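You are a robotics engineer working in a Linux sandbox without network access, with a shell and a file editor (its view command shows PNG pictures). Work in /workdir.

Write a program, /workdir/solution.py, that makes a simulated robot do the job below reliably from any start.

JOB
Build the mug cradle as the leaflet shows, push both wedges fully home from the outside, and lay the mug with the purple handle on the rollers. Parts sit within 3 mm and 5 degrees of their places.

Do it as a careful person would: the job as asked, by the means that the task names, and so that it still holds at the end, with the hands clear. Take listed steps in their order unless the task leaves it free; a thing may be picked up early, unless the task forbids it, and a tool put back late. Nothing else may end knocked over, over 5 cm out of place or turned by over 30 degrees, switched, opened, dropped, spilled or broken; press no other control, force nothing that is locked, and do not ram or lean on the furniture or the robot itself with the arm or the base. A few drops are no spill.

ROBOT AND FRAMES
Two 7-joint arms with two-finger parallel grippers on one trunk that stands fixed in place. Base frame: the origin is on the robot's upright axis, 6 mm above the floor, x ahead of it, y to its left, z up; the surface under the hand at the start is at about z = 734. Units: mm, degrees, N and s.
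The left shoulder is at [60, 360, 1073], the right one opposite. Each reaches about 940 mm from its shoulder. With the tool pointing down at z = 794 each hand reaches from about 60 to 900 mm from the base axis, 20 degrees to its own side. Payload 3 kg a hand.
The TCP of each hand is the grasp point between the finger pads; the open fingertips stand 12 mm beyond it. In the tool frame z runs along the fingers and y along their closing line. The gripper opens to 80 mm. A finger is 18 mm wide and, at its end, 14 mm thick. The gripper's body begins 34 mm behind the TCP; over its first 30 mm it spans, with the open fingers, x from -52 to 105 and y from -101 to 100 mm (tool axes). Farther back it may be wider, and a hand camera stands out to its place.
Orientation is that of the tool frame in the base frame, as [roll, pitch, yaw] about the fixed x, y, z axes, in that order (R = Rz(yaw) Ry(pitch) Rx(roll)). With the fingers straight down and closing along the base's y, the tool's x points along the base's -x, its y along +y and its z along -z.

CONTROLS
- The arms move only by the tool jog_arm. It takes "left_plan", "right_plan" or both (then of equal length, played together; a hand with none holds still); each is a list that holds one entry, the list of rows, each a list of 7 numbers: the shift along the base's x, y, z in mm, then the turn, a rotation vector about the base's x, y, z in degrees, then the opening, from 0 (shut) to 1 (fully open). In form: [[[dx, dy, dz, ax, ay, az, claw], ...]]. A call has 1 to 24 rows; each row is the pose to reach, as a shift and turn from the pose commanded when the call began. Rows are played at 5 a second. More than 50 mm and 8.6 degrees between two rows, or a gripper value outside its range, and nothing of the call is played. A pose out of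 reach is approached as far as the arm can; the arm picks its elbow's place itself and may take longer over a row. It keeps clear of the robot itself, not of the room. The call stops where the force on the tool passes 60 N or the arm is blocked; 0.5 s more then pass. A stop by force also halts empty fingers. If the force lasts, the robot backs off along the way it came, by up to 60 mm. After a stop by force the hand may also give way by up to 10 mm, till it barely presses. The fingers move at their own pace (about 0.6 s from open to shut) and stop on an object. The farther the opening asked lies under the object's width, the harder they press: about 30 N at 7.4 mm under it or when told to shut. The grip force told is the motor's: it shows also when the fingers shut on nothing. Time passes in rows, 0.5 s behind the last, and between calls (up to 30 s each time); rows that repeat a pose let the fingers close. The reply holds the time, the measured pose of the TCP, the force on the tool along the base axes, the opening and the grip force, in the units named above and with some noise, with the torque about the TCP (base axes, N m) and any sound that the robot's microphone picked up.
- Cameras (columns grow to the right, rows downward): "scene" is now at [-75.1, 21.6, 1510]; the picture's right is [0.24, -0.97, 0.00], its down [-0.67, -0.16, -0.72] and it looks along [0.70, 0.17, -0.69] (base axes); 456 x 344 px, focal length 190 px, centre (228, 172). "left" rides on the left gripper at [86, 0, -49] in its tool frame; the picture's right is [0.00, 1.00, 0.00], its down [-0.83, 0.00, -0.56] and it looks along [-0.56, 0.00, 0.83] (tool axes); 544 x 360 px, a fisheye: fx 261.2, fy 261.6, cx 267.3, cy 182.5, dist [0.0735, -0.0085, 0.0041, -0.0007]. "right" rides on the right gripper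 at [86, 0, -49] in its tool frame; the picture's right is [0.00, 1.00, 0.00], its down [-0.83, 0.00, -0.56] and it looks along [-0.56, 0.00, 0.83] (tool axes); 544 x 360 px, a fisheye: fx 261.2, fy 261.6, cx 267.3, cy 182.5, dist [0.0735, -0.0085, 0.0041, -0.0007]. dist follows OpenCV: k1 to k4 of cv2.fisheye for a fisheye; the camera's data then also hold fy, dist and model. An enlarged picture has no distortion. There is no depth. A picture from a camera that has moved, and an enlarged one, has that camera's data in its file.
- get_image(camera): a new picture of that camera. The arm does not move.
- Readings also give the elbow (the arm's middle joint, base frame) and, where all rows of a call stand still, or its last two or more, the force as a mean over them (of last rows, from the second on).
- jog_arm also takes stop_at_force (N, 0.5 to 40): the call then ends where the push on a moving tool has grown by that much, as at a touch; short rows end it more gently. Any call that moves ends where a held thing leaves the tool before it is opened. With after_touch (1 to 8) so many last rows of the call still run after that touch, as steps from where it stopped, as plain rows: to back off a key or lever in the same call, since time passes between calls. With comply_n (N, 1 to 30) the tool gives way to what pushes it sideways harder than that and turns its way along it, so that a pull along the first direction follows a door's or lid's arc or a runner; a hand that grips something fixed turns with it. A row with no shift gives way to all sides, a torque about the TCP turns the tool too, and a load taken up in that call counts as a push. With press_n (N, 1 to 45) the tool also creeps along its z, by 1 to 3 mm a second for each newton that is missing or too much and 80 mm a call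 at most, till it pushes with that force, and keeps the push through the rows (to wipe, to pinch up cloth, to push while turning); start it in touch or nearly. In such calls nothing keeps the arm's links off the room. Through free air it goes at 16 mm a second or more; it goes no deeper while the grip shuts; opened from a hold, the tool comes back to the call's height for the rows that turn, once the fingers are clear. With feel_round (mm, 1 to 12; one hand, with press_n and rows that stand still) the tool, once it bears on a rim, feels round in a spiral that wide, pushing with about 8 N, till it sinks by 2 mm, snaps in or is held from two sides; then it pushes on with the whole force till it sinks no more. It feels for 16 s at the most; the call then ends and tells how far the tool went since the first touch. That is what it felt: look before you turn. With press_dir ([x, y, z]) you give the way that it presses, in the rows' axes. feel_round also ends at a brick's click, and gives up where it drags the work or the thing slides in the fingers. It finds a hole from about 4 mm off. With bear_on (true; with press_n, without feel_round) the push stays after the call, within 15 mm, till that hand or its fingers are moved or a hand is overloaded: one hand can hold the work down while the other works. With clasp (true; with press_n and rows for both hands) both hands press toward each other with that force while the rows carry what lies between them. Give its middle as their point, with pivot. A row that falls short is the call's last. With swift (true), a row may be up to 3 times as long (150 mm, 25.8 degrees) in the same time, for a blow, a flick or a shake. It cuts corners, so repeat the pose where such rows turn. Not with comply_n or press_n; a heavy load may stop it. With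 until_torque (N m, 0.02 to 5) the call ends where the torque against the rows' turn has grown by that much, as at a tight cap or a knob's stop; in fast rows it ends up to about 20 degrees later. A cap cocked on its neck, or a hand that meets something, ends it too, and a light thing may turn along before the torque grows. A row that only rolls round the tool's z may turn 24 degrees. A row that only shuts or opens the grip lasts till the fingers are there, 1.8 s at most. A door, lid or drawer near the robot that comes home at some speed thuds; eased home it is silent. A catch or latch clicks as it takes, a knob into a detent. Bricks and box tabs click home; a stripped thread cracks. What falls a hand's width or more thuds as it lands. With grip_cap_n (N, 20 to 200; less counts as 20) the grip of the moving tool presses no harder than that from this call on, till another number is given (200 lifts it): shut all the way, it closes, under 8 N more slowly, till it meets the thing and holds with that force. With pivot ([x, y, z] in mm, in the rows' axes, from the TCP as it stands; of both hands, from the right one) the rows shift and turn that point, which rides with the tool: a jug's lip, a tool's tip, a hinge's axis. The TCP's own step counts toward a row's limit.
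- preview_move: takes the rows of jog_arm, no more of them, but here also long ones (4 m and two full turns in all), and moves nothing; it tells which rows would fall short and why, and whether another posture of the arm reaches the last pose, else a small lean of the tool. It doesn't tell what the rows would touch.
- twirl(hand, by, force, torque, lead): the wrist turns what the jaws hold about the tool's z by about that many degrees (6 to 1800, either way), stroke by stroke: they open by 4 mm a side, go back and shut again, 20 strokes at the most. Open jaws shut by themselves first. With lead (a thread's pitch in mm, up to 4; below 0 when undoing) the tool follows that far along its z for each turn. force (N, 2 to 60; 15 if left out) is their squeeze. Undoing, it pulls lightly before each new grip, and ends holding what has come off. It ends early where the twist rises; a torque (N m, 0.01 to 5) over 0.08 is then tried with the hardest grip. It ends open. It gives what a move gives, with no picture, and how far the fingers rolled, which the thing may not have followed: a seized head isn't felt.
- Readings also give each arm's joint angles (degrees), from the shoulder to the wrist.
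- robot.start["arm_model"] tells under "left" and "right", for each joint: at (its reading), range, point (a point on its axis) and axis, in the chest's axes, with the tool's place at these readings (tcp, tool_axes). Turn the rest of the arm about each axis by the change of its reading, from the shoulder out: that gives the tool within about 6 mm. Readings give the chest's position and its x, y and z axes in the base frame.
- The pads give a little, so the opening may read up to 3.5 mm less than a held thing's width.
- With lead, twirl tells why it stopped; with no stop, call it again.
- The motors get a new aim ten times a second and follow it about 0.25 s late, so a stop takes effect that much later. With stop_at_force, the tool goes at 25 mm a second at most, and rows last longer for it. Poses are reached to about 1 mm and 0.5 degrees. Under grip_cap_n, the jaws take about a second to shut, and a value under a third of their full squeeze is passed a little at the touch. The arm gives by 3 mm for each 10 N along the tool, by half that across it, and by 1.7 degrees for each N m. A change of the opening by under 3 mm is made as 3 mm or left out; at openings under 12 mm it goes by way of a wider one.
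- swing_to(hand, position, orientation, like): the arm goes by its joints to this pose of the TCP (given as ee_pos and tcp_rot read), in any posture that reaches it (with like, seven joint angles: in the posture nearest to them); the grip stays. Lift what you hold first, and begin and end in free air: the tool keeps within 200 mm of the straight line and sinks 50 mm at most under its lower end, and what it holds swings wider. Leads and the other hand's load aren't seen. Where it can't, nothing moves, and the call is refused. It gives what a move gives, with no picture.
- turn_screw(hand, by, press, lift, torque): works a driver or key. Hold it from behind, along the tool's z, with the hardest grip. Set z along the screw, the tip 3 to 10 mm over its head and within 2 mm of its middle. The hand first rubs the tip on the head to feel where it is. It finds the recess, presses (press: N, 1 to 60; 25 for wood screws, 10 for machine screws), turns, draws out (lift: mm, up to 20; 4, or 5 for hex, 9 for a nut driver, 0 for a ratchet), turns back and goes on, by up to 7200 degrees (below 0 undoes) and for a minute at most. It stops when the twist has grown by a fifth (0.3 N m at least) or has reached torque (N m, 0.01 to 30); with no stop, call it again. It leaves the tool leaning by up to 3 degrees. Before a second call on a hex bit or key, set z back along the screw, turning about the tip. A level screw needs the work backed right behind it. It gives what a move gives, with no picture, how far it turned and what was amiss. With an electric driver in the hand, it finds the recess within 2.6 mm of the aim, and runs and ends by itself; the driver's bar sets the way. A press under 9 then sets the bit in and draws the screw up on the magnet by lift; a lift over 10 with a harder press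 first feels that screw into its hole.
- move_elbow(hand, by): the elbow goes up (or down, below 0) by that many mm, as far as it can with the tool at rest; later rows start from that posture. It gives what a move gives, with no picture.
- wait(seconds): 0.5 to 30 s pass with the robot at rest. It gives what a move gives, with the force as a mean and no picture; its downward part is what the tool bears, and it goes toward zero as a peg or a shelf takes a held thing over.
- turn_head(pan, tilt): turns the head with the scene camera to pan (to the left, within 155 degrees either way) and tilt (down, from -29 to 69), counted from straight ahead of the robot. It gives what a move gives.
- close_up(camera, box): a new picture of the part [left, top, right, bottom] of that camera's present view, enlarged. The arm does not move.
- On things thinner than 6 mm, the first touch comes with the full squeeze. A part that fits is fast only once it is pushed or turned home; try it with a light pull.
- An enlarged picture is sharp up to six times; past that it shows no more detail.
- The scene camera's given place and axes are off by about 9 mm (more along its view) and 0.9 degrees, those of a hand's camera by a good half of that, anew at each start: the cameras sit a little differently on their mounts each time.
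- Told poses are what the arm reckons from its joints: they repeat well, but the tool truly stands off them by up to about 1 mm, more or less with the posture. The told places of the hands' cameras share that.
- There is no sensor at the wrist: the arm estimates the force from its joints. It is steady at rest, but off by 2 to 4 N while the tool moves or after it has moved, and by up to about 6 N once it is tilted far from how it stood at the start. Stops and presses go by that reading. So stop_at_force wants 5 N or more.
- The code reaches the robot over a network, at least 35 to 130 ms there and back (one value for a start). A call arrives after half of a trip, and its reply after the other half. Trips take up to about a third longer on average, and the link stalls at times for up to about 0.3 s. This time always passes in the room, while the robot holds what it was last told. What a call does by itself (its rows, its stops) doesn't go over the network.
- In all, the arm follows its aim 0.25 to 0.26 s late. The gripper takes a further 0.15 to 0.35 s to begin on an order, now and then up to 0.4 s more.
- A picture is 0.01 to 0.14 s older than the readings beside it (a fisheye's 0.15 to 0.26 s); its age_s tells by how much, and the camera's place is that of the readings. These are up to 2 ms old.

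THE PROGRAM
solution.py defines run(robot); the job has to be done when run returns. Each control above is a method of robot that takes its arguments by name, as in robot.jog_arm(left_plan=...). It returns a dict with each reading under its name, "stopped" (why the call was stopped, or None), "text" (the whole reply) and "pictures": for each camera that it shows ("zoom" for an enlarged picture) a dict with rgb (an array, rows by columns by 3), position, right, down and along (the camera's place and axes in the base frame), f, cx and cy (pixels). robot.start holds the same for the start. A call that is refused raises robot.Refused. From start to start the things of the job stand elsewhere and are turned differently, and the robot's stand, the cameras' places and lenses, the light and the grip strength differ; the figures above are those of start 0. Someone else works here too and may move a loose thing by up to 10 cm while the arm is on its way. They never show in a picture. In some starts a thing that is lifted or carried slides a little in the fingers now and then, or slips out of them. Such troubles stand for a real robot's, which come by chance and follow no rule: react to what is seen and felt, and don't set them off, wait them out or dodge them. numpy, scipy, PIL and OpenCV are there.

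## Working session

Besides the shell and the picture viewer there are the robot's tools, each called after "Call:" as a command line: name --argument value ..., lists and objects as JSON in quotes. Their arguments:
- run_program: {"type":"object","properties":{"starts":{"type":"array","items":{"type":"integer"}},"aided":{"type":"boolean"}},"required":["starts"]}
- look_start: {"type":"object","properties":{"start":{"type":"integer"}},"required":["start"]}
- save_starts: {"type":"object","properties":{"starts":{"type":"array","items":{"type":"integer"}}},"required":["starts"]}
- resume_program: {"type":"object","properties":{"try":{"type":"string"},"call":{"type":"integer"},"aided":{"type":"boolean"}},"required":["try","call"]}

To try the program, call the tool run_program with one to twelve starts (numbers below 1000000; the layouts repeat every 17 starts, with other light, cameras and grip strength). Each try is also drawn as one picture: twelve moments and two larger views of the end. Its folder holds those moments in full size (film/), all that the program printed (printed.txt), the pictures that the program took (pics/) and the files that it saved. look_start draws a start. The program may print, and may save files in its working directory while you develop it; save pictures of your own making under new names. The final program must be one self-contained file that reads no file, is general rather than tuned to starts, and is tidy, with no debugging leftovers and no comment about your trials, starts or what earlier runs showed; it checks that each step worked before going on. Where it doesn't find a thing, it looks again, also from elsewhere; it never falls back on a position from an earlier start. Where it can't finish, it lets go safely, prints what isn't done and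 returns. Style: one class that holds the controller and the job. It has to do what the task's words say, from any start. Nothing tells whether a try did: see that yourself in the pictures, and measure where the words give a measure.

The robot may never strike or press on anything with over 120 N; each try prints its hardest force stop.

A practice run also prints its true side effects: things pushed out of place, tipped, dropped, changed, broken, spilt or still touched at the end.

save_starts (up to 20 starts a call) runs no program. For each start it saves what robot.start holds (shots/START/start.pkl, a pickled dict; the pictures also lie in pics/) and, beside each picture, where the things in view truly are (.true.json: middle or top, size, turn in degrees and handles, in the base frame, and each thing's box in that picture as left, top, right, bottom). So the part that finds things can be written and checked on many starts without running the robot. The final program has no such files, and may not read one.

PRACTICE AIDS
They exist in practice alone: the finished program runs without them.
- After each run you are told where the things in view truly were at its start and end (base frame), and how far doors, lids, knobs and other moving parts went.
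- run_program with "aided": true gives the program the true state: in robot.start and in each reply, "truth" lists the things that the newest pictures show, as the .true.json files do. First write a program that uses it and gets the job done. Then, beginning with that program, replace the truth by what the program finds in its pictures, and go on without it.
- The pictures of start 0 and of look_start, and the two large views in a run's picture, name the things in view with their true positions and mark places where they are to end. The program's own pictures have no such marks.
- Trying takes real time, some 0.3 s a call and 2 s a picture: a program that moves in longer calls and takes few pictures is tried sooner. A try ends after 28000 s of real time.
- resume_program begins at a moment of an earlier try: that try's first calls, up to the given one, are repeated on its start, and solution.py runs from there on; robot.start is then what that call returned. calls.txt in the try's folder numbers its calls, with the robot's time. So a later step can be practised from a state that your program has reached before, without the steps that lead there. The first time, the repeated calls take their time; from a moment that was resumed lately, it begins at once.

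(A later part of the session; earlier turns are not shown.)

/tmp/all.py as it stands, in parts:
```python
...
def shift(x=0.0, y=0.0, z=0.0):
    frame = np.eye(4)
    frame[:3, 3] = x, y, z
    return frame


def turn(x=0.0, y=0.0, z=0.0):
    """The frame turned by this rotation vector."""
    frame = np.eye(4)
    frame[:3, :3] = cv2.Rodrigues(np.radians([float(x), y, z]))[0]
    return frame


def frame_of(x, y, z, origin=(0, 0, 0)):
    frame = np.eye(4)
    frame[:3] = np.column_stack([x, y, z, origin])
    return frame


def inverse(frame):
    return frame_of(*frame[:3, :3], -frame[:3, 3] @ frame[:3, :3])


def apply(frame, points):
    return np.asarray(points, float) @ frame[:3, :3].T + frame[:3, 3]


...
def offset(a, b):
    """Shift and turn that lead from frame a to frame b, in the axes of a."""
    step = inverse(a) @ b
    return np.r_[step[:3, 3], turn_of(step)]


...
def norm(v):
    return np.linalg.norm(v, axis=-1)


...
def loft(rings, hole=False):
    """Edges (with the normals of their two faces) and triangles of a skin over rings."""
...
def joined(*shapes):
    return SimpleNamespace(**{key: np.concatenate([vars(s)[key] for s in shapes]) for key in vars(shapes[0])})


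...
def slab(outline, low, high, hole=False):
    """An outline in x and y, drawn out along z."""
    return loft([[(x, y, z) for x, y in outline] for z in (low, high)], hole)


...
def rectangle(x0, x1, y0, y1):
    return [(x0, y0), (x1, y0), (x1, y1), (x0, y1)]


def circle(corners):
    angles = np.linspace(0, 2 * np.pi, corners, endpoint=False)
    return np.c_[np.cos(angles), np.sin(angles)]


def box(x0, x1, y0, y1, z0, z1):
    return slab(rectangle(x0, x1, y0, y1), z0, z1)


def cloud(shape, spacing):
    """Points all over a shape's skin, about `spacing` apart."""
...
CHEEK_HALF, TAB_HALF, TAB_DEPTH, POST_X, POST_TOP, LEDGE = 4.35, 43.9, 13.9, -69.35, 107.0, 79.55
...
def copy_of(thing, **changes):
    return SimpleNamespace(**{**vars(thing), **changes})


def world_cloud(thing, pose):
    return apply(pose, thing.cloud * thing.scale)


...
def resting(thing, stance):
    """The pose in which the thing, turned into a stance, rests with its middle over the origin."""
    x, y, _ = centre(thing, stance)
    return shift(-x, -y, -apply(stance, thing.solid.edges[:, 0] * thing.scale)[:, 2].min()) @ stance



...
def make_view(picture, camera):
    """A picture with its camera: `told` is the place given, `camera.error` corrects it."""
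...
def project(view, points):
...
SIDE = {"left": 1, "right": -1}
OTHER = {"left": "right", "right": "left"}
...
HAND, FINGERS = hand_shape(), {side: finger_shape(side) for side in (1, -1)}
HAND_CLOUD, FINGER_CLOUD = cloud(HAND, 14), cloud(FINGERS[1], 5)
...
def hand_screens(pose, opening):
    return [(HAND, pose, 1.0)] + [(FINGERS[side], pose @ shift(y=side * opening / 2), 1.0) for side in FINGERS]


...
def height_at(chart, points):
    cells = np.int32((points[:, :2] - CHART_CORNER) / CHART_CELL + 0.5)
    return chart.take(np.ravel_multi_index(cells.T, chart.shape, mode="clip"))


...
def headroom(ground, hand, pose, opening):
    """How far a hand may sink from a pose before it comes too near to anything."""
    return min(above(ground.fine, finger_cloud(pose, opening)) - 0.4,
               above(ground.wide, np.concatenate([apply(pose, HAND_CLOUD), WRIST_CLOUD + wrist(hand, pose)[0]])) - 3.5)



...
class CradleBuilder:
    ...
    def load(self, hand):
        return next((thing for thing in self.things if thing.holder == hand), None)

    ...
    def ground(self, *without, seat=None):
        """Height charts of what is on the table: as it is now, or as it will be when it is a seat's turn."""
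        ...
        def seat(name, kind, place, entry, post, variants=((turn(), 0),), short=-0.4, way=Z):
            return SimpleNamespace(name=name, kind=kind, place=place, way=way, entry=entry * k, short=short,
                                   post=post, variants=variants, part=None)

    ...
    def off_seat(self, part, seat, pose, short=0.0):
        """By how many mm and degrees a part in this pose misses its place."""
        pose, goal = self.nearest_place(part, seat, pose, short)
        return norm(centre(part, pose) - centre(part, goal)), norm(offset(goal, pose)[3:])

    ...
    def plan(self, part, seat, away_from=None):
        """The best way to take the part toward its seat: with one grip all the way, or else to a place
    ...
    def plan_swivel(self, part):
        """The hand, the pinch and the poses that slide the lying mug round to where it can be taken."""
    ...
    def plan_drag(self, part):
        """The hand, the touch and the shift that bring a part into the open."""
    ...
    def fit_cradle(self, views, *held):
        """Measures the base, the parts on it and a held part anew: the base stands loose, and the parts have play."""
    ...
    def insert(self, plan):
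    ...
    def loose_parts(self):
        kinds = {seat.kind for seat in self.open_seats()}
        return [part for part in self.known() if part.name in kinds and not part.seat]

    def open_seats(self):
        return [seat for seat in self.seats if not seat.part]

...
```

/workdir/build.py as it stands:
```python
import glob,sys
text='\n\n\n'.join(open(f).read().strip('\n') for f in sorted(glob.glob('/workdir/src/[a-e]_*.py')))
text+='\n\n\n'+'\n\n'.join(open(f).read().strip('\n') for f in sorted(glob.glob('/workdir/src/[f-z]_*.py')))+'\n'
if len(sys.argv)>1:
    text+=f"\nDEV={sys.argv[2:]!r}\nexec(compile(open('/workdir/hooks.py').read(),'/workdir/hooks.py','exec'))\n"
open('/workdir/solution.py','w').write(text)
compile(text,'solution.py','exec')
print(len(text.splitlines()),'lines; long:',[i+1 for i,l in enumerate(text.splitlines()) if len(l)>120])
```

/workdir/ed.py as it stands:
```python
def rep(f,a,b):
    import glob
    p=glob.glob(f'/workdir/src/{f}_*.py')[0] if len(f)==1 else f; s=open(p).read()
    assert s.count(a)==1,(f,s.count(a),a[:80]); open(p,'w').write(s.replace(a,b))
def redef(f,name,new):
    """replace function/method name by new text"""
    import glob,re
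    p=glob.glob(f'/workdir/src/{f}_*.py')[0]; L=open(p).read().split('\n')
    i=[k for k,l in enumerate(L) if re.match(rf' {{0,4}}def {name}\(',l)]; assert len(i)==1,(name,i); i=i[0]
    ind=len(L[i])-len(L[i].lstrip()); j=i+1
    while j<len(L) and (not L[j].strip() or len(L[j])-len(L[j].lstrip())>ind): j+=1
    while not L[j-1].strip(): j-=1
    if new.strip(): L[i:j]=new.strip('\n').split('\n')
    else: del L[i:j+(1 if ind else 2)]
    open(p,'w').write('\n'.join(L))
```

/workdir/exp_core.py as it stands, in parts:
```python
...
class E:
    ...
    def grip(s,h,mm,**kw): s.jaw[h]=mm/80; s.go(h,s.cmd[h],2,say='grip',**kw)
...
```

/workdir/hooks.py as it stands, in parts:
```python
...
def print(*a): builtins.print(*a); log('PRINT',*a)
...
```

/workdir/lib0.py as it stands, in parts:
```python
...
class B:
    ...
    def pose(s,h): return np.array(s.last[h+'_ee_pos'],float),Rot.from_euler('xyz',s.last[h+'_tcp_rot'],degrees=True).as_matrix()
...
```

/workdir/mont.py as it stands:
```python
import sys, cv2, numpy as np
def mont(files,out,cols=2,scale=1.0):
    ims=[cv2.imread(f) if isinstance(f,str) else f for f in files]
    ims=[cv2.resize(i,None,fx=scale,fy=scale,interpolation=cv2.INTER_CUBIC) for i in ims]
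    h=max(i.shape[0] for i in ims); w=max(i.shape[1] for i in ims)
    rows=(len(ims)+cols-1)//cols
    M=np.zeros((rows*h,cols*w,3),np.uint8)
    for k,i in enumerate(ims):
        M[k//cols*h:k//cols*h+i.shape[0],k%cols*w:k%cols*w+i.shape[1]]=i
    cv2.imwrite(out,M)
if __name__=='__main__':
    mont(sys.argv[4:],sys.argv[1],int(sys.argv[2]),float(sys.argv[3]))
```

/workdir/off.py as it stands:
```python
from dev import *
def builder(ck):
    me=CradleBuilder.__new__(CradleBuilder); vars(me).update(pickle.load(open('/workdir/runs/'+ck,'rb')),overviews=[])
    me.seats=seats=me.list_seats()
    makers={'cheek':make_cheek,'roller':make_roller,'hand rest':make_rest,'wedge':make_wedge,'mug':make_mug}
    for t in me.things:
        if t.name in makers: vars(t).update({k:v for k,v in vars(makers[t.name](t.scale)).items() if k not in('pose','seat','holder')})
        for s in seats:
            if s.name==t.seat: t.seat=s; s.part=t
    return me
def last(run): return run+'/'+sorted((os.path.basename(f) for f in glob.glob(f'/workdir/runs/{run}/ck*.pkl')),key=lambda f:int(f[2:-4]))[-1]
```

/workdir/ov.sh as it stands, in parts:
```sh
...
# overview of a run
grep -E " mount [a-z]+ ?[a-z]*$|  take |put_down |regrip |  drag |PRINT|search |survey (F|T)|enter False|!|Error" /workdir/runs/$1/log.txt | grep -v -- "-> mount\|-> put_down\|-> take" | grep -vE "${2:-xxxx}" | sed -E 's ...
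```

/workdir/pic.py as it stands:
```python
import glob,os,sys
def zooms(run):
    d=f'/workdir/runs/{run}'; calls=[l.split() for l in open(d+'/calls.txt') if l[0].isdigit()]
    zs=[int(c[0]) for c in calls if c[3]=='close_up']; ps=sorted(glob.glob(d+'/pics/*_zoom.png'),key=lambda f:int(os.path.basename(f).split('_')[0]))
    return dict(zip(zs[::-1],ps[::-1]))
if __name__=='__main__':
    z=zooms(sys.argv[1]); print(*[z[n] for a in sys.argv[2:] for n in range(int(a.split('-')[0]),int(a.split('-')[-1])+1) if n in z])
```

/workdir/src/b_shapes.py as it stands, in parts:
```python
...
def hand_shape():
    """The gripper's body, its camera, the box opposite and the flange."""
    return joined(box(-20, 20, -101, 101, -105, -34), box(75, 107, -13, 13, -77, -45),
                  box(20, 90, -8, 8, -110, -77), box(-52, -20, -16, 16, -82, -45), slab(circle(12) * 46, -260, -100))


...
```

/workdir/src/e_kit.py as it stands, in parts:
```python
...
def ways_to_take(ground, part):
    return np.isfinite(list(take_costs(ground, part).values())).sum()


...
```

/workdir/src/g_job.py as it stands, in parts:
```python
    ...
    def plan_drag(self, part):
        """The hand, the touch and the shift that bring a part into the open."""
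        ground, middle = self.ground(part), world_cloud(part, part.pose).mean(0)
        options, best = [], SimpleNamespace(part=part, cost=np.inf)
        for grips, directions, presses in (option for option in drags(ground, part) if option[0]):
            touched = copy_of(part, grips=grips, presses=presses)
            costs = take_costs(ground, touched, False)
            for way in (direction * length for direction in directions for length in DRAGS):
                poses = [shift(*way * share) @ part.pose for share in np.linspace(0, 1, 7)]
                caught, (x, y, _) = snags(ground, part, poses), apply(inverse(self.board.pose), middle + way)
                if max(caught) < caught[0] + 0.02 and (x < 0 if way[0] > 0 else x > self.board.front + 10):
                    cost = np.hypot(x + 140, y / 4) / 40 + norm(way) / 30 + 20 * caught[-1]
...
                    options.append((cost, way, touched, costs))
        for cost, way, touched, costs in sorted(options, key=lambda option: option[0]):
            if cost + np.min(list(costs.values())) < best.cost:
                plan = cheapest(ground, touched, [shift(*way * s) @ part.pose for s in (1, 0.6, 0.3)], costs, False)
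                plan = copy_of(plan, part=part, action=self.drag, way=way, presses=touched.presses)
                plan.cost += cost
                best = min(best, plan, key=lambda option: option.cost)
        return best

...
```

View /tmp/m.jpg

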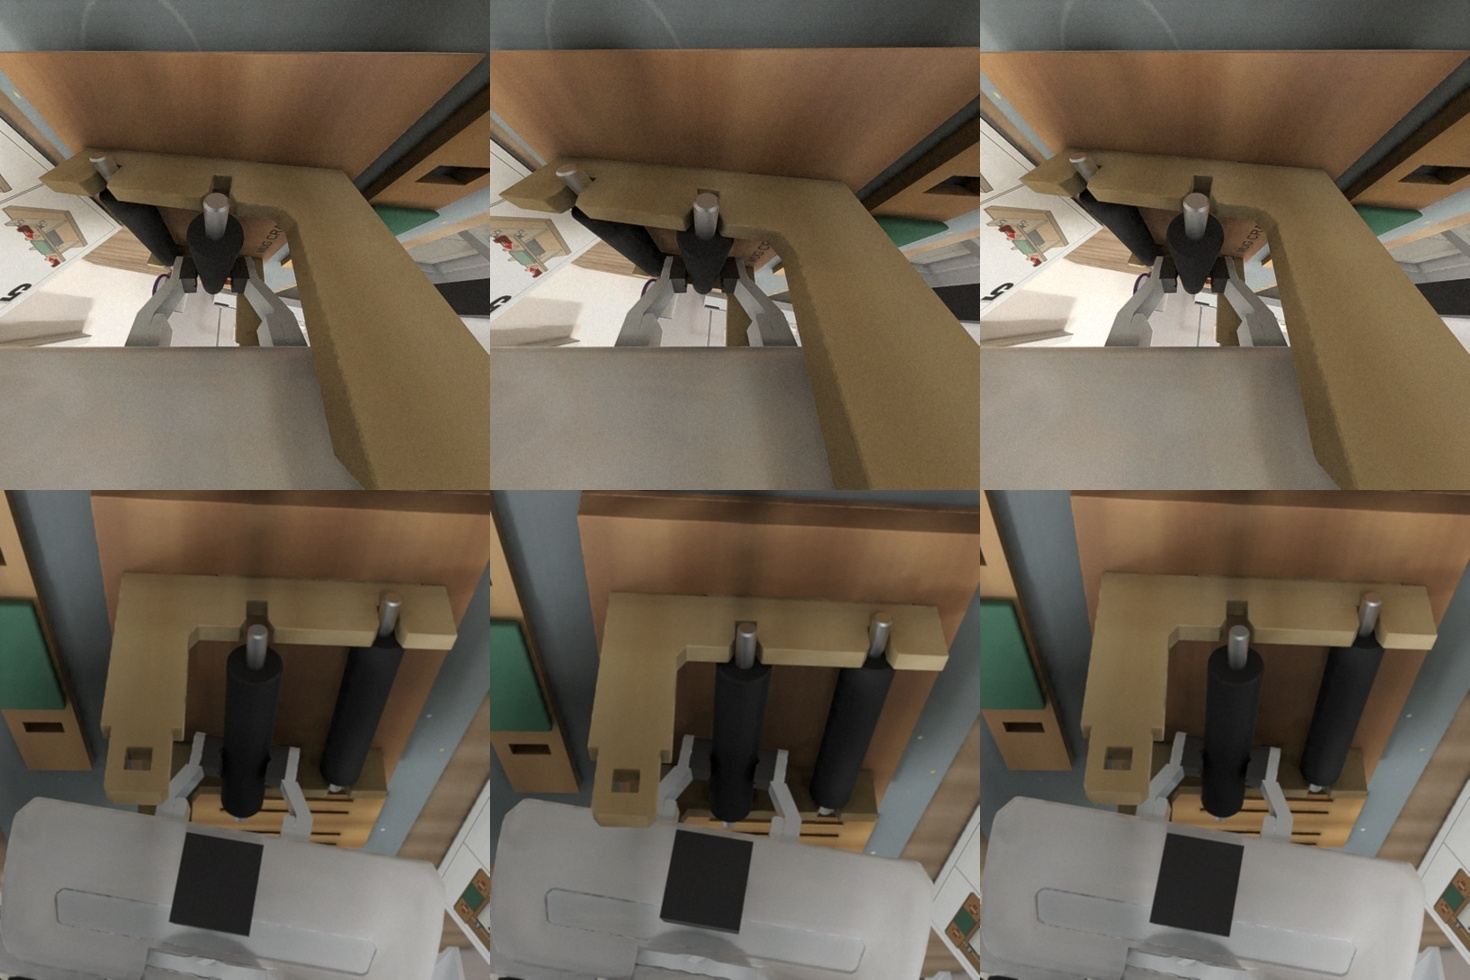

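```bash
cd /workdir && cat $(python3 pic.py 050_start50001 217 | sed 's/.png/.json/'); echo; grep -E " (take|-> plan|approach|face) " runs/051_start50001/log.txt | awk '$1>=179 && $1<196' | cut -c1-170; cat > t15.py <<'E'
from off import *
from pic import zooms
import json
z=zooms('050_start50001'); me=builder('051_start50001/ck179.pkl'); seat=me.open_seats()[0]
part=[t for t in me.loose_parts() if t.name=='roller'][0]; plan=me.plan(part,seat); print(plan.hand,plan.index)
part.pose,part.holder,part.grip=inverse(plan.grip.pose),'right',plan.grip
def view(n,h):
    d=json.load(open(z[n][:-4]+'.json')); d['rgb']=cv2.imread(z[n])[:,:,::-1]; return make_view(d,me.cameras[h])
for n in (194,198,201,205,208,211,216,220,223,228):
    vs=[view(n,'left'),view(n+1,'right')]; tools={h:v.told@inverse(me.cameras[h].mount) for h,v in zip(SIDE,vs)}
    for v in vs: v.tools=tools; v.screens=[s for h,o in zip(SIDE,(80,22.8)) for s in hand_screens(tools[h],o)]
    try: me.fit_cradle(vs,part)
    except Setback as e: print(e)
    p=tools['right']@part.pose
    print(n,offset(seat.place(),p)[:3],'hand',offset(inverse(plan.grip.pose),part.pose)[:3],'base',me.base.pose[:3,3],'sup %.2f %.2f'%(me.base.support,part.support),np.round(me.off_seat(part,seat,p,7),1))
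E
python3 t15.py
```

```text
{"position": [767.7, 11.8, 822.4], "right": [-0.9811, -0.1138, -0.1566], "down": [-0.1935, 0.6025, 0.7744], "along": [0.0061, 0.79, -0.6131], "f": 144.3, "cx": 234.2, "cy": 234.2, "age_s": 0.2}
 179  260.2   252      -> plan plan(right,130,cost 3.1,place <[821.3 -85.  763.2] x7 z[0.0, 0.0, 1.0]>) cpu 0.7
 179  260.2   252     take right roller ns
 186  272.0   261      approach roller front roller <[0. 0. 0.] x0 z[0.0, 0.16, 0.99]>
 191  284.3   273       face left arr(35, 3) 35 35 330
right 130
194 [ 0.36  0.12 51.69] hand [ 0.39  0.22 -0.5 ] base [775.21 120.85 765.79] sup 0.92 0.97 [44.7  3.2]
198 [ 0.3  -0.27 37.46] hand [ 0.15  0.12 -0.4 ] base [775.08 120.94 765.79] sup 0.92 0.97 [30.5  0.3]
201 [ 0.4   0.22 21.46] hand [ 0.61  0.17 -0.27] base [775.27 121.64 765.79] sup 0.83 0.94 [14.5  0.5]
205 [0.24 0.08 9.92] hand [ 0.72  0.2  -1.03] base [775.16 121.9  765.79] sup 0.76 0.93 [2.9 0.9]
208 [ 0.29  0.3  24.6 ] hand [ 1.03  0.13 -0.47] base [775.11 121.75 765.78] sup 0.78 0.97 [17.6  0.2]
211 [-0.88  0.16 21.3 ] hand [ 0.77  0.16 -0.2 ] base [775.19 121.86 765.78] sup 0.82 0.94 [14.3  0.2]
216 [-0.    0.21  9.35] hand [ 0.73  0.26 -0.82] base [775.19 121.89 765.78] sup 0.73 0.94 [2.4 1.1]
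220 [ 0.13  0.02 21.69] hand [ 0.75  0.16 -0.27] base [775.16 121.83 765.78] sup 0.82 0.96 [14.7  0.5]
223 [-0.88 -0.15 21.35] hand [ 0.75  0.23 -0.2 ] base [775.24 121.9  765.78] sup 0.83 0.94 [14.4  0.2]
228 [-1.68  0.22  9.38] hand [-0.36  0.12 -0.91] base [775.19 121.85 765.77] sup 0.70 0.94 [2.9 0.6]
```

```bash
cd /workdir && sed -n 200,219p runs/050_start50001/calls.txt | tr '\n' ';'; cat > solution.py <<'E'
def run(robot):
    print(robot.start["text"][:1500])
    print(robot.preview_move(right_plan=[[[0,0,-3,0,0,0,0],[0,0,-6,0,0,0,0]]])["text"][:800])
E
```

```text
200 298.4 s jog_arm;201 298.5 s close_up;202 298.7 s close_up;203 300.2 s jog_arm;204 301.5 s jog_arm;205 301.6 s close_up;206 301.7 s close_up;207 303.4 s jog_arm;208 303.6 s close_up;209 303.7 s close_up;210 305.2 s jog_arm;211 305.3 s close_up;212 305.4 s close_up;213 306.9 s jog_arm;214 308.2 s jog_arm;215 310.3 s wait;216 310.4 s close_up;217 310.6 s close_up;218 312.4 s jog_arm;219 314.5 s wait;
```

Call:
resume_program --try "050_start50001" --call 214

```text
start 50001: the program ran to its end; ended at 308 s after 1 calls; force stops 0; side effects: cr roller1 is still touched; cr cheek1 is still touched; picture: runs/052_start50001/film.png
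truly, at the start (base frame, mm): cradle cheek middle [765.0, 345.0, 813.0], turned -83.0 degrees; rubber roller middle [814.0, -32.0, 763.0], turned 7.0 degrees; locking wedge middle [689.0, 375.0, 757.0], turned 67.0 degrees; cradle cheek middle [772.0, 286.0, 813.0], turned -83.0 degrees; rubber roller middle [820.0, -84.0, 763.0], turned 7.0 degrees; locking wedge middle [579.0, -77.0, 739.0], turned 122.0 degrees; hand rest middle [640.0, 106.0, 754.0], turned -81.0 degrees; blank mug with a purple handle middle [848.0, 489.0, 795.0], turned 127.0 degrees; slotted block middle [784.0, 317.0, 755.0], turned -83.0 degrees; cradle parts board middle [739.0, 118.0, 741.0], turned -83.0 degrees
truly, at the end (base frame, mm): cradle cheek middle [765.0, 185.0, 815.0], turned -84.0 degrees; rubber roller middle [816.0, 127.0, 785.0], turned 97.0 degrees; locking wedge middle [689.0, 375.0, 757.0], turned 67.0 degrees; cradle cheek middle [780.0, 58.0, 815.0], turned -84.0 degrees; rubber roller middle [760.0, 119.0, 793.0], turned 97.0 degrees; locking wedge middle [579.0, -77.0, 739.0], turned 122.0 degrees; hand rest middle [640.0, 106.0, 754.0], turned -81.0 degrees; blank mug with a purple handle middle [848.0, 489.0, 795.0], turned 127.0 degrees; cradle base middle [775.0, 122.0, 757.0], turned -83.0 degrees; cradle parts board middle [739.0, 118.0, 741.0], turned -83.0 degrees; roller rest middle [818.0, -58.0, 750.0], turned -83.0 degrees; slotted block middle [784.0, 318.0, 755.0], turned -83.0 degrees; mug cradle leaflet middle [1048.0, 39.0, 867.0], turned -80.0 degrees
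clock: 308.2
left_ee_pos: [729.9, 289.9, 984.6]
left_tcp_rot: [179.9, 23.1, 99.9]
left_ft_force: [0.0, 1.3, 0.9]
left_ft_torque: [-0.06, 0.03, 0.05]
left_opening: 80.0
left_grip_force: 0.0
left_joint angles: [-5.4, 24.7, 7.6, 99.9, 24.5, 53.2, -93.0]
left_elbow: [267.1, 368.1, 1325.9]
right_ee_pos: [759.6, 109.0, 801.7]
right_tcp_rot: [-170.6, 17.2, -80.6]
right_ft_force: [0.6, 1.4, 3.9]
right_ft_torque: [-0.45, 0.35, 0.05]
right_opening: 23.2
right_grip_force: 59.8
right_joint angles: [27.8, 73.2, 9.1, 45.6, 5.3, 46.6, -71.9]
right_elbow: [341.9, -196.1, 1086.0]
right joints allow a turn about the tool's z of: [200.0, -150.0]
chest position: [-0.1, 0.0, 1073.0]
chest axes: [[1.0, 0.0, 0.0001], [0.0, 1.0, 0.0], [-0.0001, 0.0, 1.0]]
head pan, tilt: [12.3, 45.1]
every row is in reach
```

```bash
cd /workdir && cat > t16.py <<'E'
from off import *
me=builder('051_start50001/ck179.pkl'); c=me.seats[0].part
tool=frame_of(*Rotation.from_euler('xyz',[-170.6,17.2,-80.6],degrees=True).as_matrix().T,[759.6,109,801.7])
P=np.array([(POST_X+x,y,z) for x,z in ((10.7,104.2),(8.25,107),(-8.25,107),(14.6,LEDGE)) for y in (CHEEK_HALF,-CHEEK_HALF)])*c.scale
print(apply(inverse(tool)@c.pose,P))
g=me.ground(); H=apply(tool,HAND_CLOUD); d=H[:,2]-height_at(g.wide,H); i=np.argsort(d)[:4]; print(np.c_[HAND_CLOUD[i],d[i]], headroom(g,'right',tool,23))
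E
python3 t16.py; python3 - <<'E'
import sys; sys.path.insert(0,'/workdir')
from off import *
from pic import zooms
import json
z=zooms('050_start50001'); me=builder('051_start50001/ck179.pkl')
def view(n,h):
    d=json.load(open(z[n][:-4]+'.json')); d['rgb']=cv2.imread(z[n])[:,:,::-1]; return make_view(d,me.cameras[h])
ims=[]
for a,b,ha in ((193,195,'left'),(162,164,'left'),(80,81,'right')):
    v,w=view(a,ha),view(b,OTHER[ha]); T=w.told@inverse(me.cameras[OTHER[ha]].mount); im=cv2.imread(z[a])
    for e in HAND.edges[:48,:2]:
        p=project(v,apply(T,e)); cv2.line(im,*[tuple(np.int32(q).clip(-9999,9999).tolist()) for q in p],(0,255,0),1,cv2.LINE_AA)
    ims.append(cv2.resize(im,(500,500))[::-1,::-1])
cv2.imwrite('/tmp/m.jpg',np.hstack(ims))
E
```

```text
[[ 24.31  19.27 -86.41]
 [ 32.83  19.27 -89.06]
 [ 23.36  21.31 -89.49]
 [ 31.87  21.31 -92.14]
 [ 22.59  38.03 -91.97]
 [ 31.11  38.03 -94.62]
 [ 31.91  19.2  -61.98]
 [ 40.43  19.19 -64.63]]
[[  20.     39.52  -77.22  -13.41]
 [  20.     21.96  -77.22  -10.67]
 [  20.     21.96  -92.65    3.87]
 [  39.84   23.   -100.      4.79]] -16.914357722760656
```

View /tmp/m.jpg

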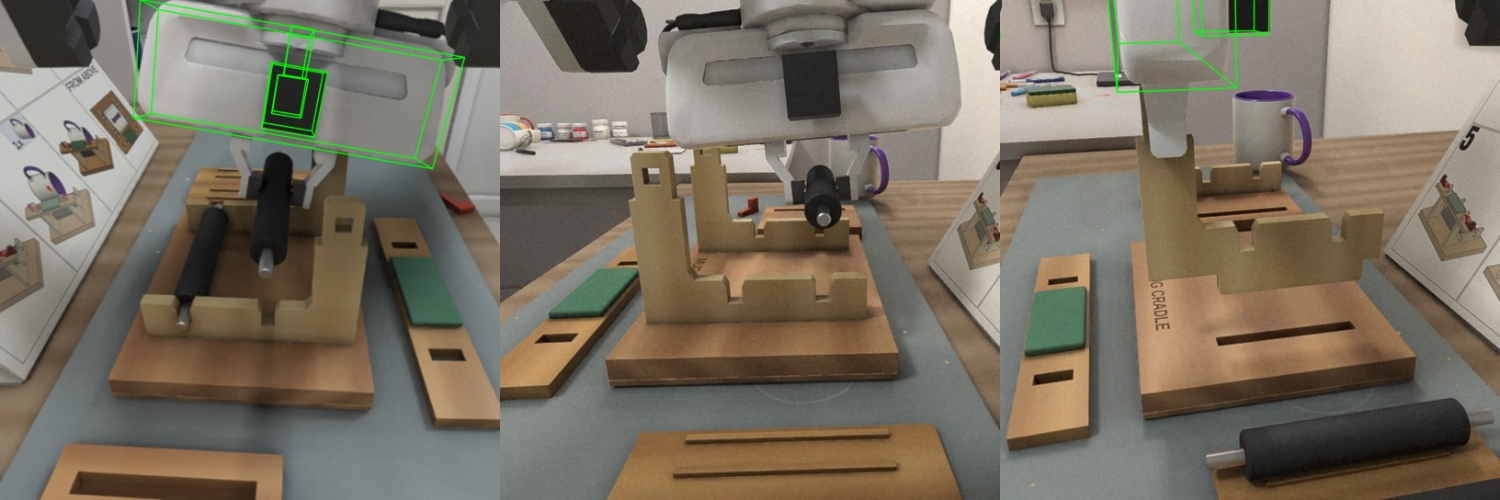

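```bash
cd /workdir && cat > t17.py <<'E'
from off import *
import dev, re
seen={}
for d in sorted(glob.glob('runs/0[345]*_start*')):
    s=int(d.split('start')[1])%17; cks=sorted(glob.glob(d+'/ck*.pkl'),key=lambda f:int(re.findall(r'ck(\d+)',f)[0]))
    if len(cks)>=8: seen[s]=cks
old=dev.HAND_CLOUD
body=loft([[(x,y,z) for x,y in rectangle(-h,h,-101,101)] for z,h in ((-105,float(sys.argv[1])),(-34,20))])
new=cloud(joined(body, box(75, 107, -13, 13, -77, -45), box(20, 90, -8, 8, -110, -77), box(-52, -20, -16, 16, -82, -45), slab(circle(12) * 46, -260, -100)),14)
for s,cks in sorted(seen.items()):
    row=''
    for ck in cks[:8]:
        me=builder(ck[5:]); seat=me.open_seats()[0]; c=[]
        for dev.HAND_CLOUD in (old,new):
            c.append(min([me.plan(p,seat).cost for p in me.loose_parts() if p.name==seat.kind],default=-1))
        row+=' %4.1f'%c[0]+('/%-4.1f'%c[1] if not abs(c[0]-c[1])<.05 else '     ')
    print('%2d %3.0f'%(s,me.base.pose[0,3]),row,flush=True)
E
timeout 570 python3 t17.py 26
```

```text
 0 755   0.5       0.4       1.6/1.7   0.6       0.0       0.4       6.3       8.3     
 1 766   0.4       0.4       1.8/1.9   0.6       0.0       0.6       0.2       6.4     
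 2 778   0.9       0.4       0.7       0.2       1.0/4.1   0.1       9.7       7.8     
 3 766   0.4       0.4       0.9       0.3       0.0       0.1       0.8       8.4     
 4 776   0.4       0.4       5.1       3.1/4.8   0.1       0.7      10.0      11.1     
 5 748   0.5       0.4       0.6       0.2       0.0       6.0       6.3       8.1     
 6 803   0.4       0.3       5.7       3.3       0.1       0.2       3.4       6.3     
 7 807   0.7       0.3       1.8/1.9   0.7       1.3       0.2       1.5       9.3     
 8 756   0.7       0.4       0.6       0.2       4.1       1.3       6.1       8.4     
 9 779   0.4       0.4       2.7       1.4       0.0       0.3       0.9       8.8     
10 817   0.8       0.4       5.7       6.1       0.1       0.5       6.1/6.3  10.4     
11 776   0.5       0.4       1.6       0.6       0.0       0.6       9.0       8.5     
12 796   0.5       0.4       5.5/5.5   6.7       0.0       1.2       1.5      11.3     
13 831   0.4       0.3       1.1       6.4       4.2       1.0       0.7      11.5     
14 747   0.4       0.4       0.8       0.3       0.0       0.0       9.6       9.1     
15 769   0.4       0.3       1.1       0.4       0.0       0.2       7.7       8.4     
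16 823   0.8       0.4       2.5       1.3       1.7       0.6       0.1       8.2     
```

```bash
cd /workdir && python3 - <<'E'
from ed import *
rep('b','''    """The gripper's body, its camera, the box opposite and the flange."""
    return joined(box(-20, 20, -101, 101, -105, -34), box(75, 107, -13, 13, -77, -45),
                  box(20, 90, -8, 8, -110, -77), box(-52, -20, -16, 16, -82, -45), slab(circle(12) * 46, -260, -100))''','''    """The gripper's body with its thicker neck, its camera, the box opposite and the flange."""
    return joined(box(-20, 20, -101, 101, -105, -34), box(-26, 26, -50, 50, -105, -80),
                  box(75, 107, -13, 13, -77, -45), box(20, 90, -8, 8, -110, -77),
                  box(-52, -20, -16, 16, -82, -45), slab(circle(12) * 46, -260, -100))''')
E
sed -i 's/^for s,cks in sorted(seen.items()):/for s,cks in sorted(seen.items()):\n    if s not in (2,4,6,10,12,13): continue/' t17.py; python3 t17.py 20; python3 build.py dev 051_start50001/ck334.pkl
```

```text
 2 778   0.9       0.4       0.7       0.2       1.0       0.1       9.7       7.8     
 4 776   0.4       0.4       5.1       4.8/3.1   0.1       0.7      10.0      11.1     
 6 803   0.4       0.3       5.7       3.3       0.1       0.2       3.4       6.3     
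10 817   0.8       0.4       5.7       6.1       0.1       0.5       6.1      10.4     
12 796   0.5       0.4       5.5       6.7       0.0       1.2       1.5      11.3     
13 831   0.4       0.3       1.1       6.4       4.2       1.0       0.7      11.5     
1896 lines; long: []
```

Call:
resume_program --try "050_start50001" --call 519 --aided true

```text
start 50001: the program ran to its end; ended at 1218 s after 239 calls; force stops 0; side effects: none; picture: runs/053_start50001/film.png
truly, at the start (base frame, mm): cradle cheek middle [765.0, 345.0, 813.0], turned -83.0 degrees; rubber roller middle [814.0, -32.0, 763.0], turned 7.0 degrees; locking wedge middle [689.0, 375.0, 757.0], turned 67.0 degrees; cradle cheek middle [772.0, 286.0, 813.0], turned -83.0 degrees; rubber roller middle [820.0, -84.0, 763.0], turned 7.0 degrees; locking wedge middle [579.0, -77.0, 739.0], turned 122.0 degrees; hand rest middle [640.0, 106.0, 754.0], turned -81.0 degrees; blank mug with a purple handle middle [848.0, 489.0, 795.0], turned 127.0 degrees; slotted block middle [784.0, 317.0, 755.0], turned -83.0 degrees; cradle parts board middle [739.0, 118.0, 741.0], turned -83.0 degrees
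truly, at the end (base frame, mm): cradle cheek middle [766.0, 185.0, 814.0], turned -83.0 degrees; rubber roller middle [817.0, 127.0, 784.0], turned 97.0 degrees; locking wedge middle [726.0, 51.0, 868.0], turned -83.0 degrees; cradle cheek middle [782.0, 58.0, 815.0], turned -83.0 degrees; rubber roller middle [760.0, 119.0, 784.0], turned 97.0 degrees; locking wedge middle [711.0, 178.0, 868.0], turned 97.0 degrees; hand rest middle [719.0, 114.0, 856.0], turned -83.0 degrees; blank mug with a purple handle middle [789.0, 124.0, 850.0], turned 178.0 degrees
mug: the mug is no longer where it was
The cradle is built and the mug lies on it.
clock 1217.7 calls 573 real 781 MB 221
```

```bash
cd /workdir && grep -E " (drag|swivel|lay_down|insert|search|PRINT|!) " runs/053_start50001/log.txt | sed -E 's/^ *([0-9]+) +[0-9.]+ +[0-9]+ +/\1 /; s/  +/ /g; s/,place.*//; s/ sup.*//' | cut -c1-120
```

```text
339 PRINT mug: the mug is no longer where it was
354 search 0.42 mug <[888.8 426.9 789.4] x5 z[0.1, -0.99, 0.02]>
364 search 0.73 mug <[584.5 179. 787.4] x-52 z[0.8, 0.6, -0.0]>
370 search 0.29 wedge <[695.9 199.9 779.2] x6 z[0.11, -0.99, -0.0]>
376 search 0.91 wedge <[608.6 388.7 746.6] x-83 z[-0.0, 0.0, 1.0]>
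376 drag plan(left,4759,cost 2.6
379 ! {'stopped in row 7 (left hand)': 'the force on the tool changed by as much as was asked; the c'}
388 search 0.73 mug <[591.1 119.4 786.7] x-54 z[0.82, 0.58, 0.01]>
388 drag plan(right,4258,cost 5.8
393 ! {'stopped in row 8 (right hand)': 'the force on the tool changed by as much as was asked; the c'}
403 search 0.68 mug <[590.5 86.9 787.5] x-54 z[0.81, 0.58, -0.0]>
403 drag plan(left,4731,cost 5.9
406 ! {'stopped in row 7 (left hand)': 'the force on the tool changed by as much as was asked; the c'}
416 search 0.72 mug <[592.9 55.1 786.4] x-53 z[0.8, 0.6, 0.02]>
416 drag plan(left,3951,cost 6.1
419 ! {'stopped in row 8 (left hand)': 'the force on the tool changed by as much as was asked; the c'}
428 search 0.71 mug <[593.2 21.2 786.4] x-53 z[0.8, 0.59, 0.02]>
436 insert plan(left,4,cost 0.2
463 drag plan(right,4214,cost 4.4
468 ! {'stopped in row 8 (right hand)': 'the force on the tool changed by as much as was asked; the c'}
478 search 0.75 mug <[615.4 -33.7 786.7] x-44 z[0.7, 0.71, 0.01]>
478 drag plan(right,4246,cost 3.5
481 ! {'stopped in row 8 (right hand)': 'the force on the tool changed by as much as was asked; the c'}
490 search 0.76 mug <[615.7 -67.6 786.7] x-44 z[0.7, 0.72, 0.01]>
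496 swivel plan(right,0,cost 4.6
505 search 0.71 mug <[ 634.5 -190.9 786.4] x6 z[-0.1, 0.99, 0.01]>
512 lay_down plan(left,44,cost 16.4
527 search 0.78 mug <[613.1 372.3 746.1] x155 z[0.0, -0.0, 1.0]>
535 insert plan(left,149,cost 7.1
563 -> insert None cpu 4.4
572 PRINT The cradle is built and the mug lies on it.
```

```bash
cd /workdir && cat > t18.py <<'E'
from off import *
me=builder(last(sys.argv[1])); mug=[t for t in me.things if t.name=='mug'][0]; seat=me.seats[-1]
g=me.ground(mug); T=[0]; out=[]
for x,y,roll,yaw in [(-150,0,115,0),(-150,0,115,320),(-150,0,-115,20),(-150,0,-115,60),(-150,80,115,0),(-150,80,115,320),(-150,80,-115,0),(-150,80,-115,40),(-150,150,115,300),(-150,150,-115,0),(-150,-70,115,330),(-150,-70,-115,30),(-150,0,50,310)]:
    mug.pose=me.board.pose@shift(x,y)@turn(z=yaw+180)@resting(mug,turn(x=roll)@turn(y=-90)); mug.drawn_to=[]; s=''
    while len(s)<9 and not ways_to_take(g,mug):
        p=me.plan_swivel(mug)
        if np.isfinite(p.cost): mug.pose=p.poses[-1]; s+='S'; continue
        t=time.time(); p=me.plan_drag(mug); T.append(time.time()-t)
        if np.isinf(p.cost): s+='!'; break
        mug.drawn_to.append(world_cloud(mug,mug.pose).mean(0)+p.way); mug.pose=shift(*p.way)@mug.pose; s+='dD'[int(norm(p.way)>50)]
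    out.append(s+'%.0f'%me.plan(mug,seat).cost)
print(*out,'max %.1f s'%max(T))
E
python3 t18.py 051_start50001; grep -n -B3 -A3 "part.grips + part.tows" src/g*.py; python3 - <<'E'
from ed import *
rep('g','''                    cost += 3 * (not ways_to_take(ground, copy_of(part, pose=poses[-1], grips=part.grips + part.tows)))
''','''                    cost += sum(takewhile(bool, ((4 - times) * is_shut_in(times * way) for times in (1, 2, 3))))
''')
rep('g','''        """The hand, the touch and the shift that bring a part into the open."""
''','''        """The hand, the touch and the shift that bring a part into the open, at once or when repeated."""
        def is_shut_in(step):
            return not ways_to_take(ground, copy_of(part, pose=shift(*step) @ part.pose, grips=part.grips + part.tows))

''')
rep('g','''                if max(caught) < caught[0] + 0.02 and (x < 0 if way[0] > 0 else x > self.board.front + 10):''','''                if max(caught) < caught[0] + 0.02 and (x < 0 if way[0] > 0 else x > foremost):''')
rep('g','''        options, best = [], SimpleNamespace(part=part, cost=np.inf)
''','''        options, best = [], SimpleNamespace(part=part, cost=np.inf)
        foremost = self.board.front + (35 if part.heavy else 10)
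''')
E
python3 t18.py 051_start50001; python3 t18.py 046_start353
```

```text
dS14 ddddD18 dddDdS15 D15 S16 DS14 dS14 d15 dS14 ddddddddS16 D19 DS15 S3 max 4.6 s
174-                caught, (x, y, _) = snags(ground, part, poses), apply(inverse(self.board.pose), middle + way)
175-                if max(caught) < caught[0] + 0.02 and (x < 0 if way[0] > 0 else x > self.board.front + 10):
176-                    cost = np.hypot(x + 140, y / 4) / 40 + norm(way) / 30 + 20 * caught[-1]
177:                    cost += 3 * (not ways_to_take(ground, copy_of(part, pose=poses[-1], grips=part.grips + part.tows)))
178-                    cost += 3 * sum(norm(middle + way - goal) < 25 for goal in part.drawn_to)
179-                    options.append((cost, way, touched, costs))
180-        for cost, way, touched, costs in sorted(options, key=lambda option: option[0]):
DdS14 DDS16 DDS15 Dd15 S16 DS14 DDdS15 d15 dS14 d15 D19 DS15 S3 max 4.4 s
DdS19 DDdS18 DDS25 Dd16 S20 DS18 dDDdS23 d16 dS26 ddS16 ddDDS26 DS23 S17 max 5.2 s
```

```bash
cd /workdir && cat drops.two; echo; echo "{'mug':([2],15,260)}" > drops.txt; python3 lint.py; python3 build.py dev
```

```text
{'roller':([1,2],20,260),'mug':([1,2],20,450)}

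UNDEF side top
UNDEF a top
unused: ['__init__']
1900 lines; long: []
```

Call:
run_program --starts '[420,423,426,429,432,435]' --aided true

```text
start 420: the program ran to its end; ended at 806 s after 507 calls; force stops 0; side effects: none; picture: runs/054_start420/film.png
truly, at the start (base frame, mm): cradle cheek middle [786.0, 311.0, 821.0], turned -83.0 degrees; rubber roller middle [917.0, -148.0, 770.0], turned -171.0 degrees; locking wedge middle [613.0, 294.0, 769.0], turned 76.0 degrees; cradle cheek middle [793.0, 255.0, 821.0], turned -83.0 degrees; rubber roller middle [841.0, -110.0, 774.0], turned 7.0 degrees; locking wedge middle [638.0, -136.0, 769.0], turned 99.0 degrees; hand rest middle [660.0, 78.0, 766.0], turned -81.0 degrees; blank mug with a purple handle middle [690.0, 418.0, 804.0], turned 176.0 degrees; roller rest middle [838.0, -80.0, 762.0], turned -83.0 degrees; cradle parts board middle [760.0, 90.0, 753.0], turned -83.0 degrees; cradle base middle [795.0, 94.0, 768.0], turned -83.0 degrees; slotted block middle [803.0, 285.0, 767.0], turned -83.0 degrees
truly, at the end (base frame, mm): cradle cheek middle [786.0, 154.0, 823.0], turned -83.0 degrees; rubber roller middle [781.0, 92.0, 795.0], turned -83.0 degrees; locking wedge middle [734.0, 147.0, 873.0], turned 97.0 degrees; cradle cheek middle [801.0, 35.0, 823.0], turned -83.0 degrees; rubber roller middle [833.0, 99.0, 795.0], turned 97.0 degrees; locking wedge middle [748.0, 29.0, 873.0], turned -83.0 degrees; hand rest middle [741.0, 88.0, 862.0], turned -83.0 degrees; blank mug with a purple handle middle [807.0, 97.0, 857.0], turned 14.0 degrees
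mug: the mug has slipped out of the fingers
The cradle is built and the mug lies on it.
clock 806.0 calls 507 real 905 MB 289

start 423: the program ran to its end; ended at 611 s after 396 calls; force stops 0; side effects: none; picture: runs/054_start423/film.png
truly, at the start (base frame, mm): cradle cheek middle [794.0, 246.0, 816.0], turned -92.0 degrees; rubber roller middle [784.0, -137.0, 770.0], turned -2.0 degrees; locking wedge middle [670.0, 176.0, 764.0], turned -81.0 degrees; cradle cheek middle [792.0, 190.0, 816.0], turned -92.0 degrees; rubber roller middle [782.0, -192.0, 770.0], turned -2.0 degrees; locking wedge middle [669.0, -252.0, 764.0], turned -179.0 degrees; hand rest middle [635.0, 28.0, 762.0], turned -90.0 degrees; blank mug with a purple handle middle [720.0, 341.0, 799.0], turned -153.0 degrees; roller rest middle [783.0, -164.0, 758.0], turned -92.0 degrees; slotted block middle [807.0, 218.0, 762.0], turned -92.0 degrees; cradle parts board middle [734.0, 24.0, 749.0], turned -92.0 degrees; cradle base middle [769.0, 23.0, 764.0], turned -92.0 degrees
truly, at the end (base frame, mm): cradle cheek middle [769.0, 82.0, 818.0], turned -92.0 degrees; rubber roller middle [807.0, 21.0, 790.0], turned 88.0 degrees; locking wedge middle [718.0, 84.0, 868.0], turned 88.0 degrees; cradle cheek middle [765.0, -36.0, 818.0], turned -92.0 degrees; rubber roller middle [755.0, 23.0, 790.0], turned 88.0 degrees; locking wedge middle [712.0, -34.0, 868.0], turned -92.0 degrees; hand rest middle [715.0, 25.0, 857.0], turned -92.0 degrees; blank mug with a purple handle middle [781.0, 22.0, 851.0], turned -6.0 degrees
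mug: the mug has slipped out of the fingers
The cradle is built and the mug lies on it.
clock 610.5 calls 396 real 663 MB 379

start 426: the program ran to its end; ended at 455 s after 344 calls; force stops 0; side effects: none; picture: runs/054_start426/film.png
truly, at the start (base frame, mm): cradle cheek middle [774.0, 284.0, 810.0], turned -88.0 degrees; rubber roller middle [792.0, -83.0, 761.0], turned 2.0 degrees; locking wedge middle [617.0, 295.0, 756.0], turned 179.0 degrees; cradle cheek middle [776.0, 225.0, 810.0], turned -88.0 degrees; rubber roller middle [807.0, -142.0, 761.0], turned -178.0 degrees; locking wedge middle [562.0, -24.0, 752.0], turned -157.0 degrees; hand rest middle [630.0, 61.0, 753.0], turned -86.0 degrees; blank mug with a purple handle middle [699.0, 390.0, 793.0], turned -115.0 degrees; roller rest middle [793.0, -113.0, 749.0], turned -88.0 degrees; slotted block middle [790.0, 255.0, 753.0], turned -88.0 degrees; cradle base middle [765.0, 65.0, 755.0], turned -88.0 degrees; cradle parts board middle [730.0, 64.0, 739.0], turned -88.0 degrees
truly, at the end (base frame, mm): cradle cheek middle [762.0, 129.0, 812.0], turned -88.0 degrees; rubber roller middle [806.0, 67.0, 783.0], turned 92.0 degrees; locking wedge middle [706.0, 126.0, 865.0], turned 92.0 degrees; cradle cheek middle [765.0, 3.0, 812.0], turned -88.0 degrees; rubber roller middle [751.0, 65.0, 783.0], turned -88.0 degrees; locking wedge middle [710.0, 1.0, 865.0], turned -88.0 degrees; hand rest middle [708.0, 64.0, 853.0], turned -88.0 degrees; blank mug with a purple handle middle [779.0, 66.0, 847.0], turned -178.0 degrees
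The cradle is built and the mug lies on it.
clock 454.9 calls 344 real 539 MB 274

start 429: the program ran to its end; ended at 698 s after 453 calls; force stops 0; side effects: none; picture: runs/054_start429/film.png
truly, at the start (base frame, mm): cradle cheek middle [765.0, 345.0, 813.0], turned -83.0 degrees; rubber roller middle [814.0, -32.0, 763.0], turned 7.0 degrees; locking wedge middle [689.0, 375.0, 757.0], turned 67.0 degrees; cradle cheek middle [772.0, 286.0, 813.0], turned -83.0 degrees; rubber roller middle [820.0, -84.0, 763.0], turned 7.0 degrees; locking wedge middle [581.0, -76.0, 739.0], turned 120.0 degrees; hand rest middle [640.0, 106.0, 754.0], turned -81.0 degrees; blank mug with a purple handle middle [848.0, 488.0, 795.0], turned 127.0 degrees; slotted block middle [784.0, 317.0, 755.0], turned -83.0 degrees; cradle parts board middle [739.0, 117.0, 741.0], turned -83.0 degrees; cradle base middle [775.0, 122.0, 757.0], turned -83.0 degrees; roller rest middle [817.0, -58.0, 750.0], turned -83.0 degrees
truly, at the end (base frame, mm): cradle cheek middle [765.0, 185.0, 815.0], turned -83.0 degrees; rubber roller middle [760.0, 120.0, 784.0], turned 97.0 degrees; locking wedge middle [725.0, 52.0, 868.0], turned -83.0 degrees; cradle cheek middle [780.0, 58.0, 815.0], turned -83.0 degrees; rubber roller middle [815.0, 126.0, 784.0], turned 97.0 degrees; locking wedge middle [710.0, 178.0, 868.0], turned 97.0 degrees; hand rest middle [718.0, 114.0, 856.0], turned -83.0 degrees; blank mug with a purple handle middle [788.0, 124.0, 850.0], turned 20.0 degrees
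mug: the mug has slipped out of the fingers
The cradle is built and the mug lies on it.
clock 697.7 calls 453 real 768 MB 379

start 432: the program ran to its end; ended at 537 s after 380 calls; force stops 0; side effects: none; picture: runs/054_start432/film.png
truly, at the start (base frame, mm): cradle cheek middle [849.0, 218.0, 805.0], turned -96.0 degrees; rubber roller middle [812.0, -167.0, 757.0], turned -6.0 degrees; locking wedge middle [723.0, 236.0, 752.0], turned -67.0 degrees; cradle cheek middle [843.0, 162.0, 805.0], turned -96.0 degrees; rubber roller middle [806.0, -226.0, 757.0], turned -6.0 degrees; locking wedge middle [682.0, -278.0, 752.0], turned -76.0 degrees; hand rest middle [669.0, -50.0, 749.0], turned -94.0 degrees; blank mug with a purple handle middle [792.0, 341.0, 788.0], turned 169.0 degrees; slotted block middle [860.0, 188.0, 750.0], turned -96.0 degrees
truly, at the end (base frame, mm): cradle cheek middle [812.0, 55.0, 807.0], turned -96.0 degrees; rubber roller middle [847.0, -11.0, 778.0], turned 84.0 degrees; locking wedge middle [759.0, 60.0, 858.0], turned 84.0 degrees; cradle cheek middle [799.0, -66.0, 807.0], turned -96.0 degrees; rubber roller middle [794.0, -4.0, 778.0], turned 84.0 degrees; locking wedge middle [746.0, -61.0, 858.0], turned -96.0 degrees; hand rest middle [752.0, -1.0, 846.0], turned -96.0 degrees; blank mug with a purple handle middle [820.0, -7.0, 841.0], turned -136.0 degrees
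mug: the mug has slipped out of the fingers
The cradle is built and the mug lies on it.
clock 536.5 calls 380 real 605 MB 267

start 435: the program ran to its end; ended at 1104 s after 634 calls; force stops 0; side effects: none; picture: runs/054_start435/film.png
truly, at the start (base frame, mm): cradle cheek middle [830.0, 249.0, 824.0], turned -89.0 degrees; rubber roller middle [878.0, -127.0, 775.0], turned -172.0 degrees; locking wedge middle [601.0, 221.0, 763.0], turned -37.0 degrees; cradle cheek middle [831.0, 190.0, 824.0], turned -89.0 degrees; rubber roller middle [840.0, -182.0, 774.0], turned 1.0 degrees; locking wedge middle [597.0, 88.0, 757.0], turned -99.0 degrees; hand rest middle [680.0, 26.0, 766.0], turned -87.0 degrees; blank mug with a purple handle middle [846.0, 378.0, 806.0], turned 68.0 degrees; roller rest middle [840.0, -155.0, 762.0], turned -89.0 degrees; cradle parts board middle [780.0, 27.0, 753.0], turned -89.0 degrees; cradle base middle [816.0, 27.0, 768.0], turned -89.0 degrees
truly, at the end (base frame, mm): cradle cheek middle [815.0, 92.0, 826.0], turned -89.0 degrees; rubber roller middle [803.0, 29.0, 796.0], turned -89.0 degrees; locking wedge middle [762.0, -35.0, 879.0], turned -92.0 degrees; cradle cheek middle [817.0, -35.0, 826.0], turned -89.0 degrees; rubber roller middle [859.0, 30.0, 796.0], turned 91.0 degrees; locking wedge middle [760.0, 90.0, 879.0], turned 91.0 degrees; hand rest middle [761.0, 28.0, 867.0], turned -89.0 degrees; blank mug with a purple handle middle [831.0, 29.0, 861.0], turned -176.0 degrees
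left cheek: the fingers have no good hold of the cheek
front roller: the roller has slipped out of the fingers
mug: the mug has slipped out of the fingers
left wedge: it does not sit in its place
The cradle is built and the mug lies on it.
clock 1103.6 calls 634 real 1158 MB 379
```

```bash
cd /workdir && for s in 420 423 429 432 435; do echo "== $s"; sed -n '/TEST DROP/,$p' runs/054_start$s/log.txt | grep -E " (drag|swivel|lay_down|insert|PRINT|TEST|set_aside|finish) " | grep -v -e '->' -e 'is built' -e slipped | sed -E 's/^ *([0-9]+) +[0-9.]+ +[0-9]+ +/\1 /; s/  +/ /g; s/,place.*//; s/ sup.*//' | cut -c1-90 | tr '\n' ';'; echo; done
```

```text
== 420
390 ! TEST DROP mug <[635.9 315.4 869.1] x-152 z[0.61, -0.79, 0.0]>;408 drag plan(left,4875,cost 4.3;419 drag plan(left,9747,cost 4.6;431 drag plan(left,9812,cost 4.6;449 lay_down plan(left,83,cost 15.1;470 insert plan(left,171,cost 5.9;495 finish mug mug;
== 423
339 ! TEST DROP mug <[609.9 -89.2 770.9] x147 z[0.36, -0.23, 0.9]>;363 insert plan(right,168,cost 3.6;384 finish mug mug;
== 429
375 ! TEST DROP mug <[608.3 241.1 838.3] x125 z[0.83, 0.56, 0.0]>;397 lay_down plan(left,84,cost 14.3;416 insert plan(left,161,cost 6.3;441 finish mug mug;
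== 432
317 ! TEST DROP mug <[ 618.7 -133.9 775.6] x143 z[0.61, -0.46, 0.64]>;334 finish wedge left wedge;348 insert plan(right,178,cost 2.3;368 finish mug mug;
== 435
412 ! TEST DROP mug <[620.6 -73.3 854. ] x-18 z[0.89, -0.46, -0.0]>;436 swivel plan(right,9,cost 3.4;445 drag plan(right,4318,cost 3.3;457 drag plan(right,3471,cost 3.2;468 drag plan(right,2668,cost 3.0;479 drag plan(left,5681,cost 2.9;499 swivel plan(left,8,cost 4.4;514 lay_down plan(left,1,cost 15.1;536 insert plan(left,173,cost 7.7;562 finish mug mug;572 finish wedge left wedge;577 PRINT left wedge: it does not sit in its place;596 insert plan(left,4,cost 0.1;616 finish wedge left wedge;
```

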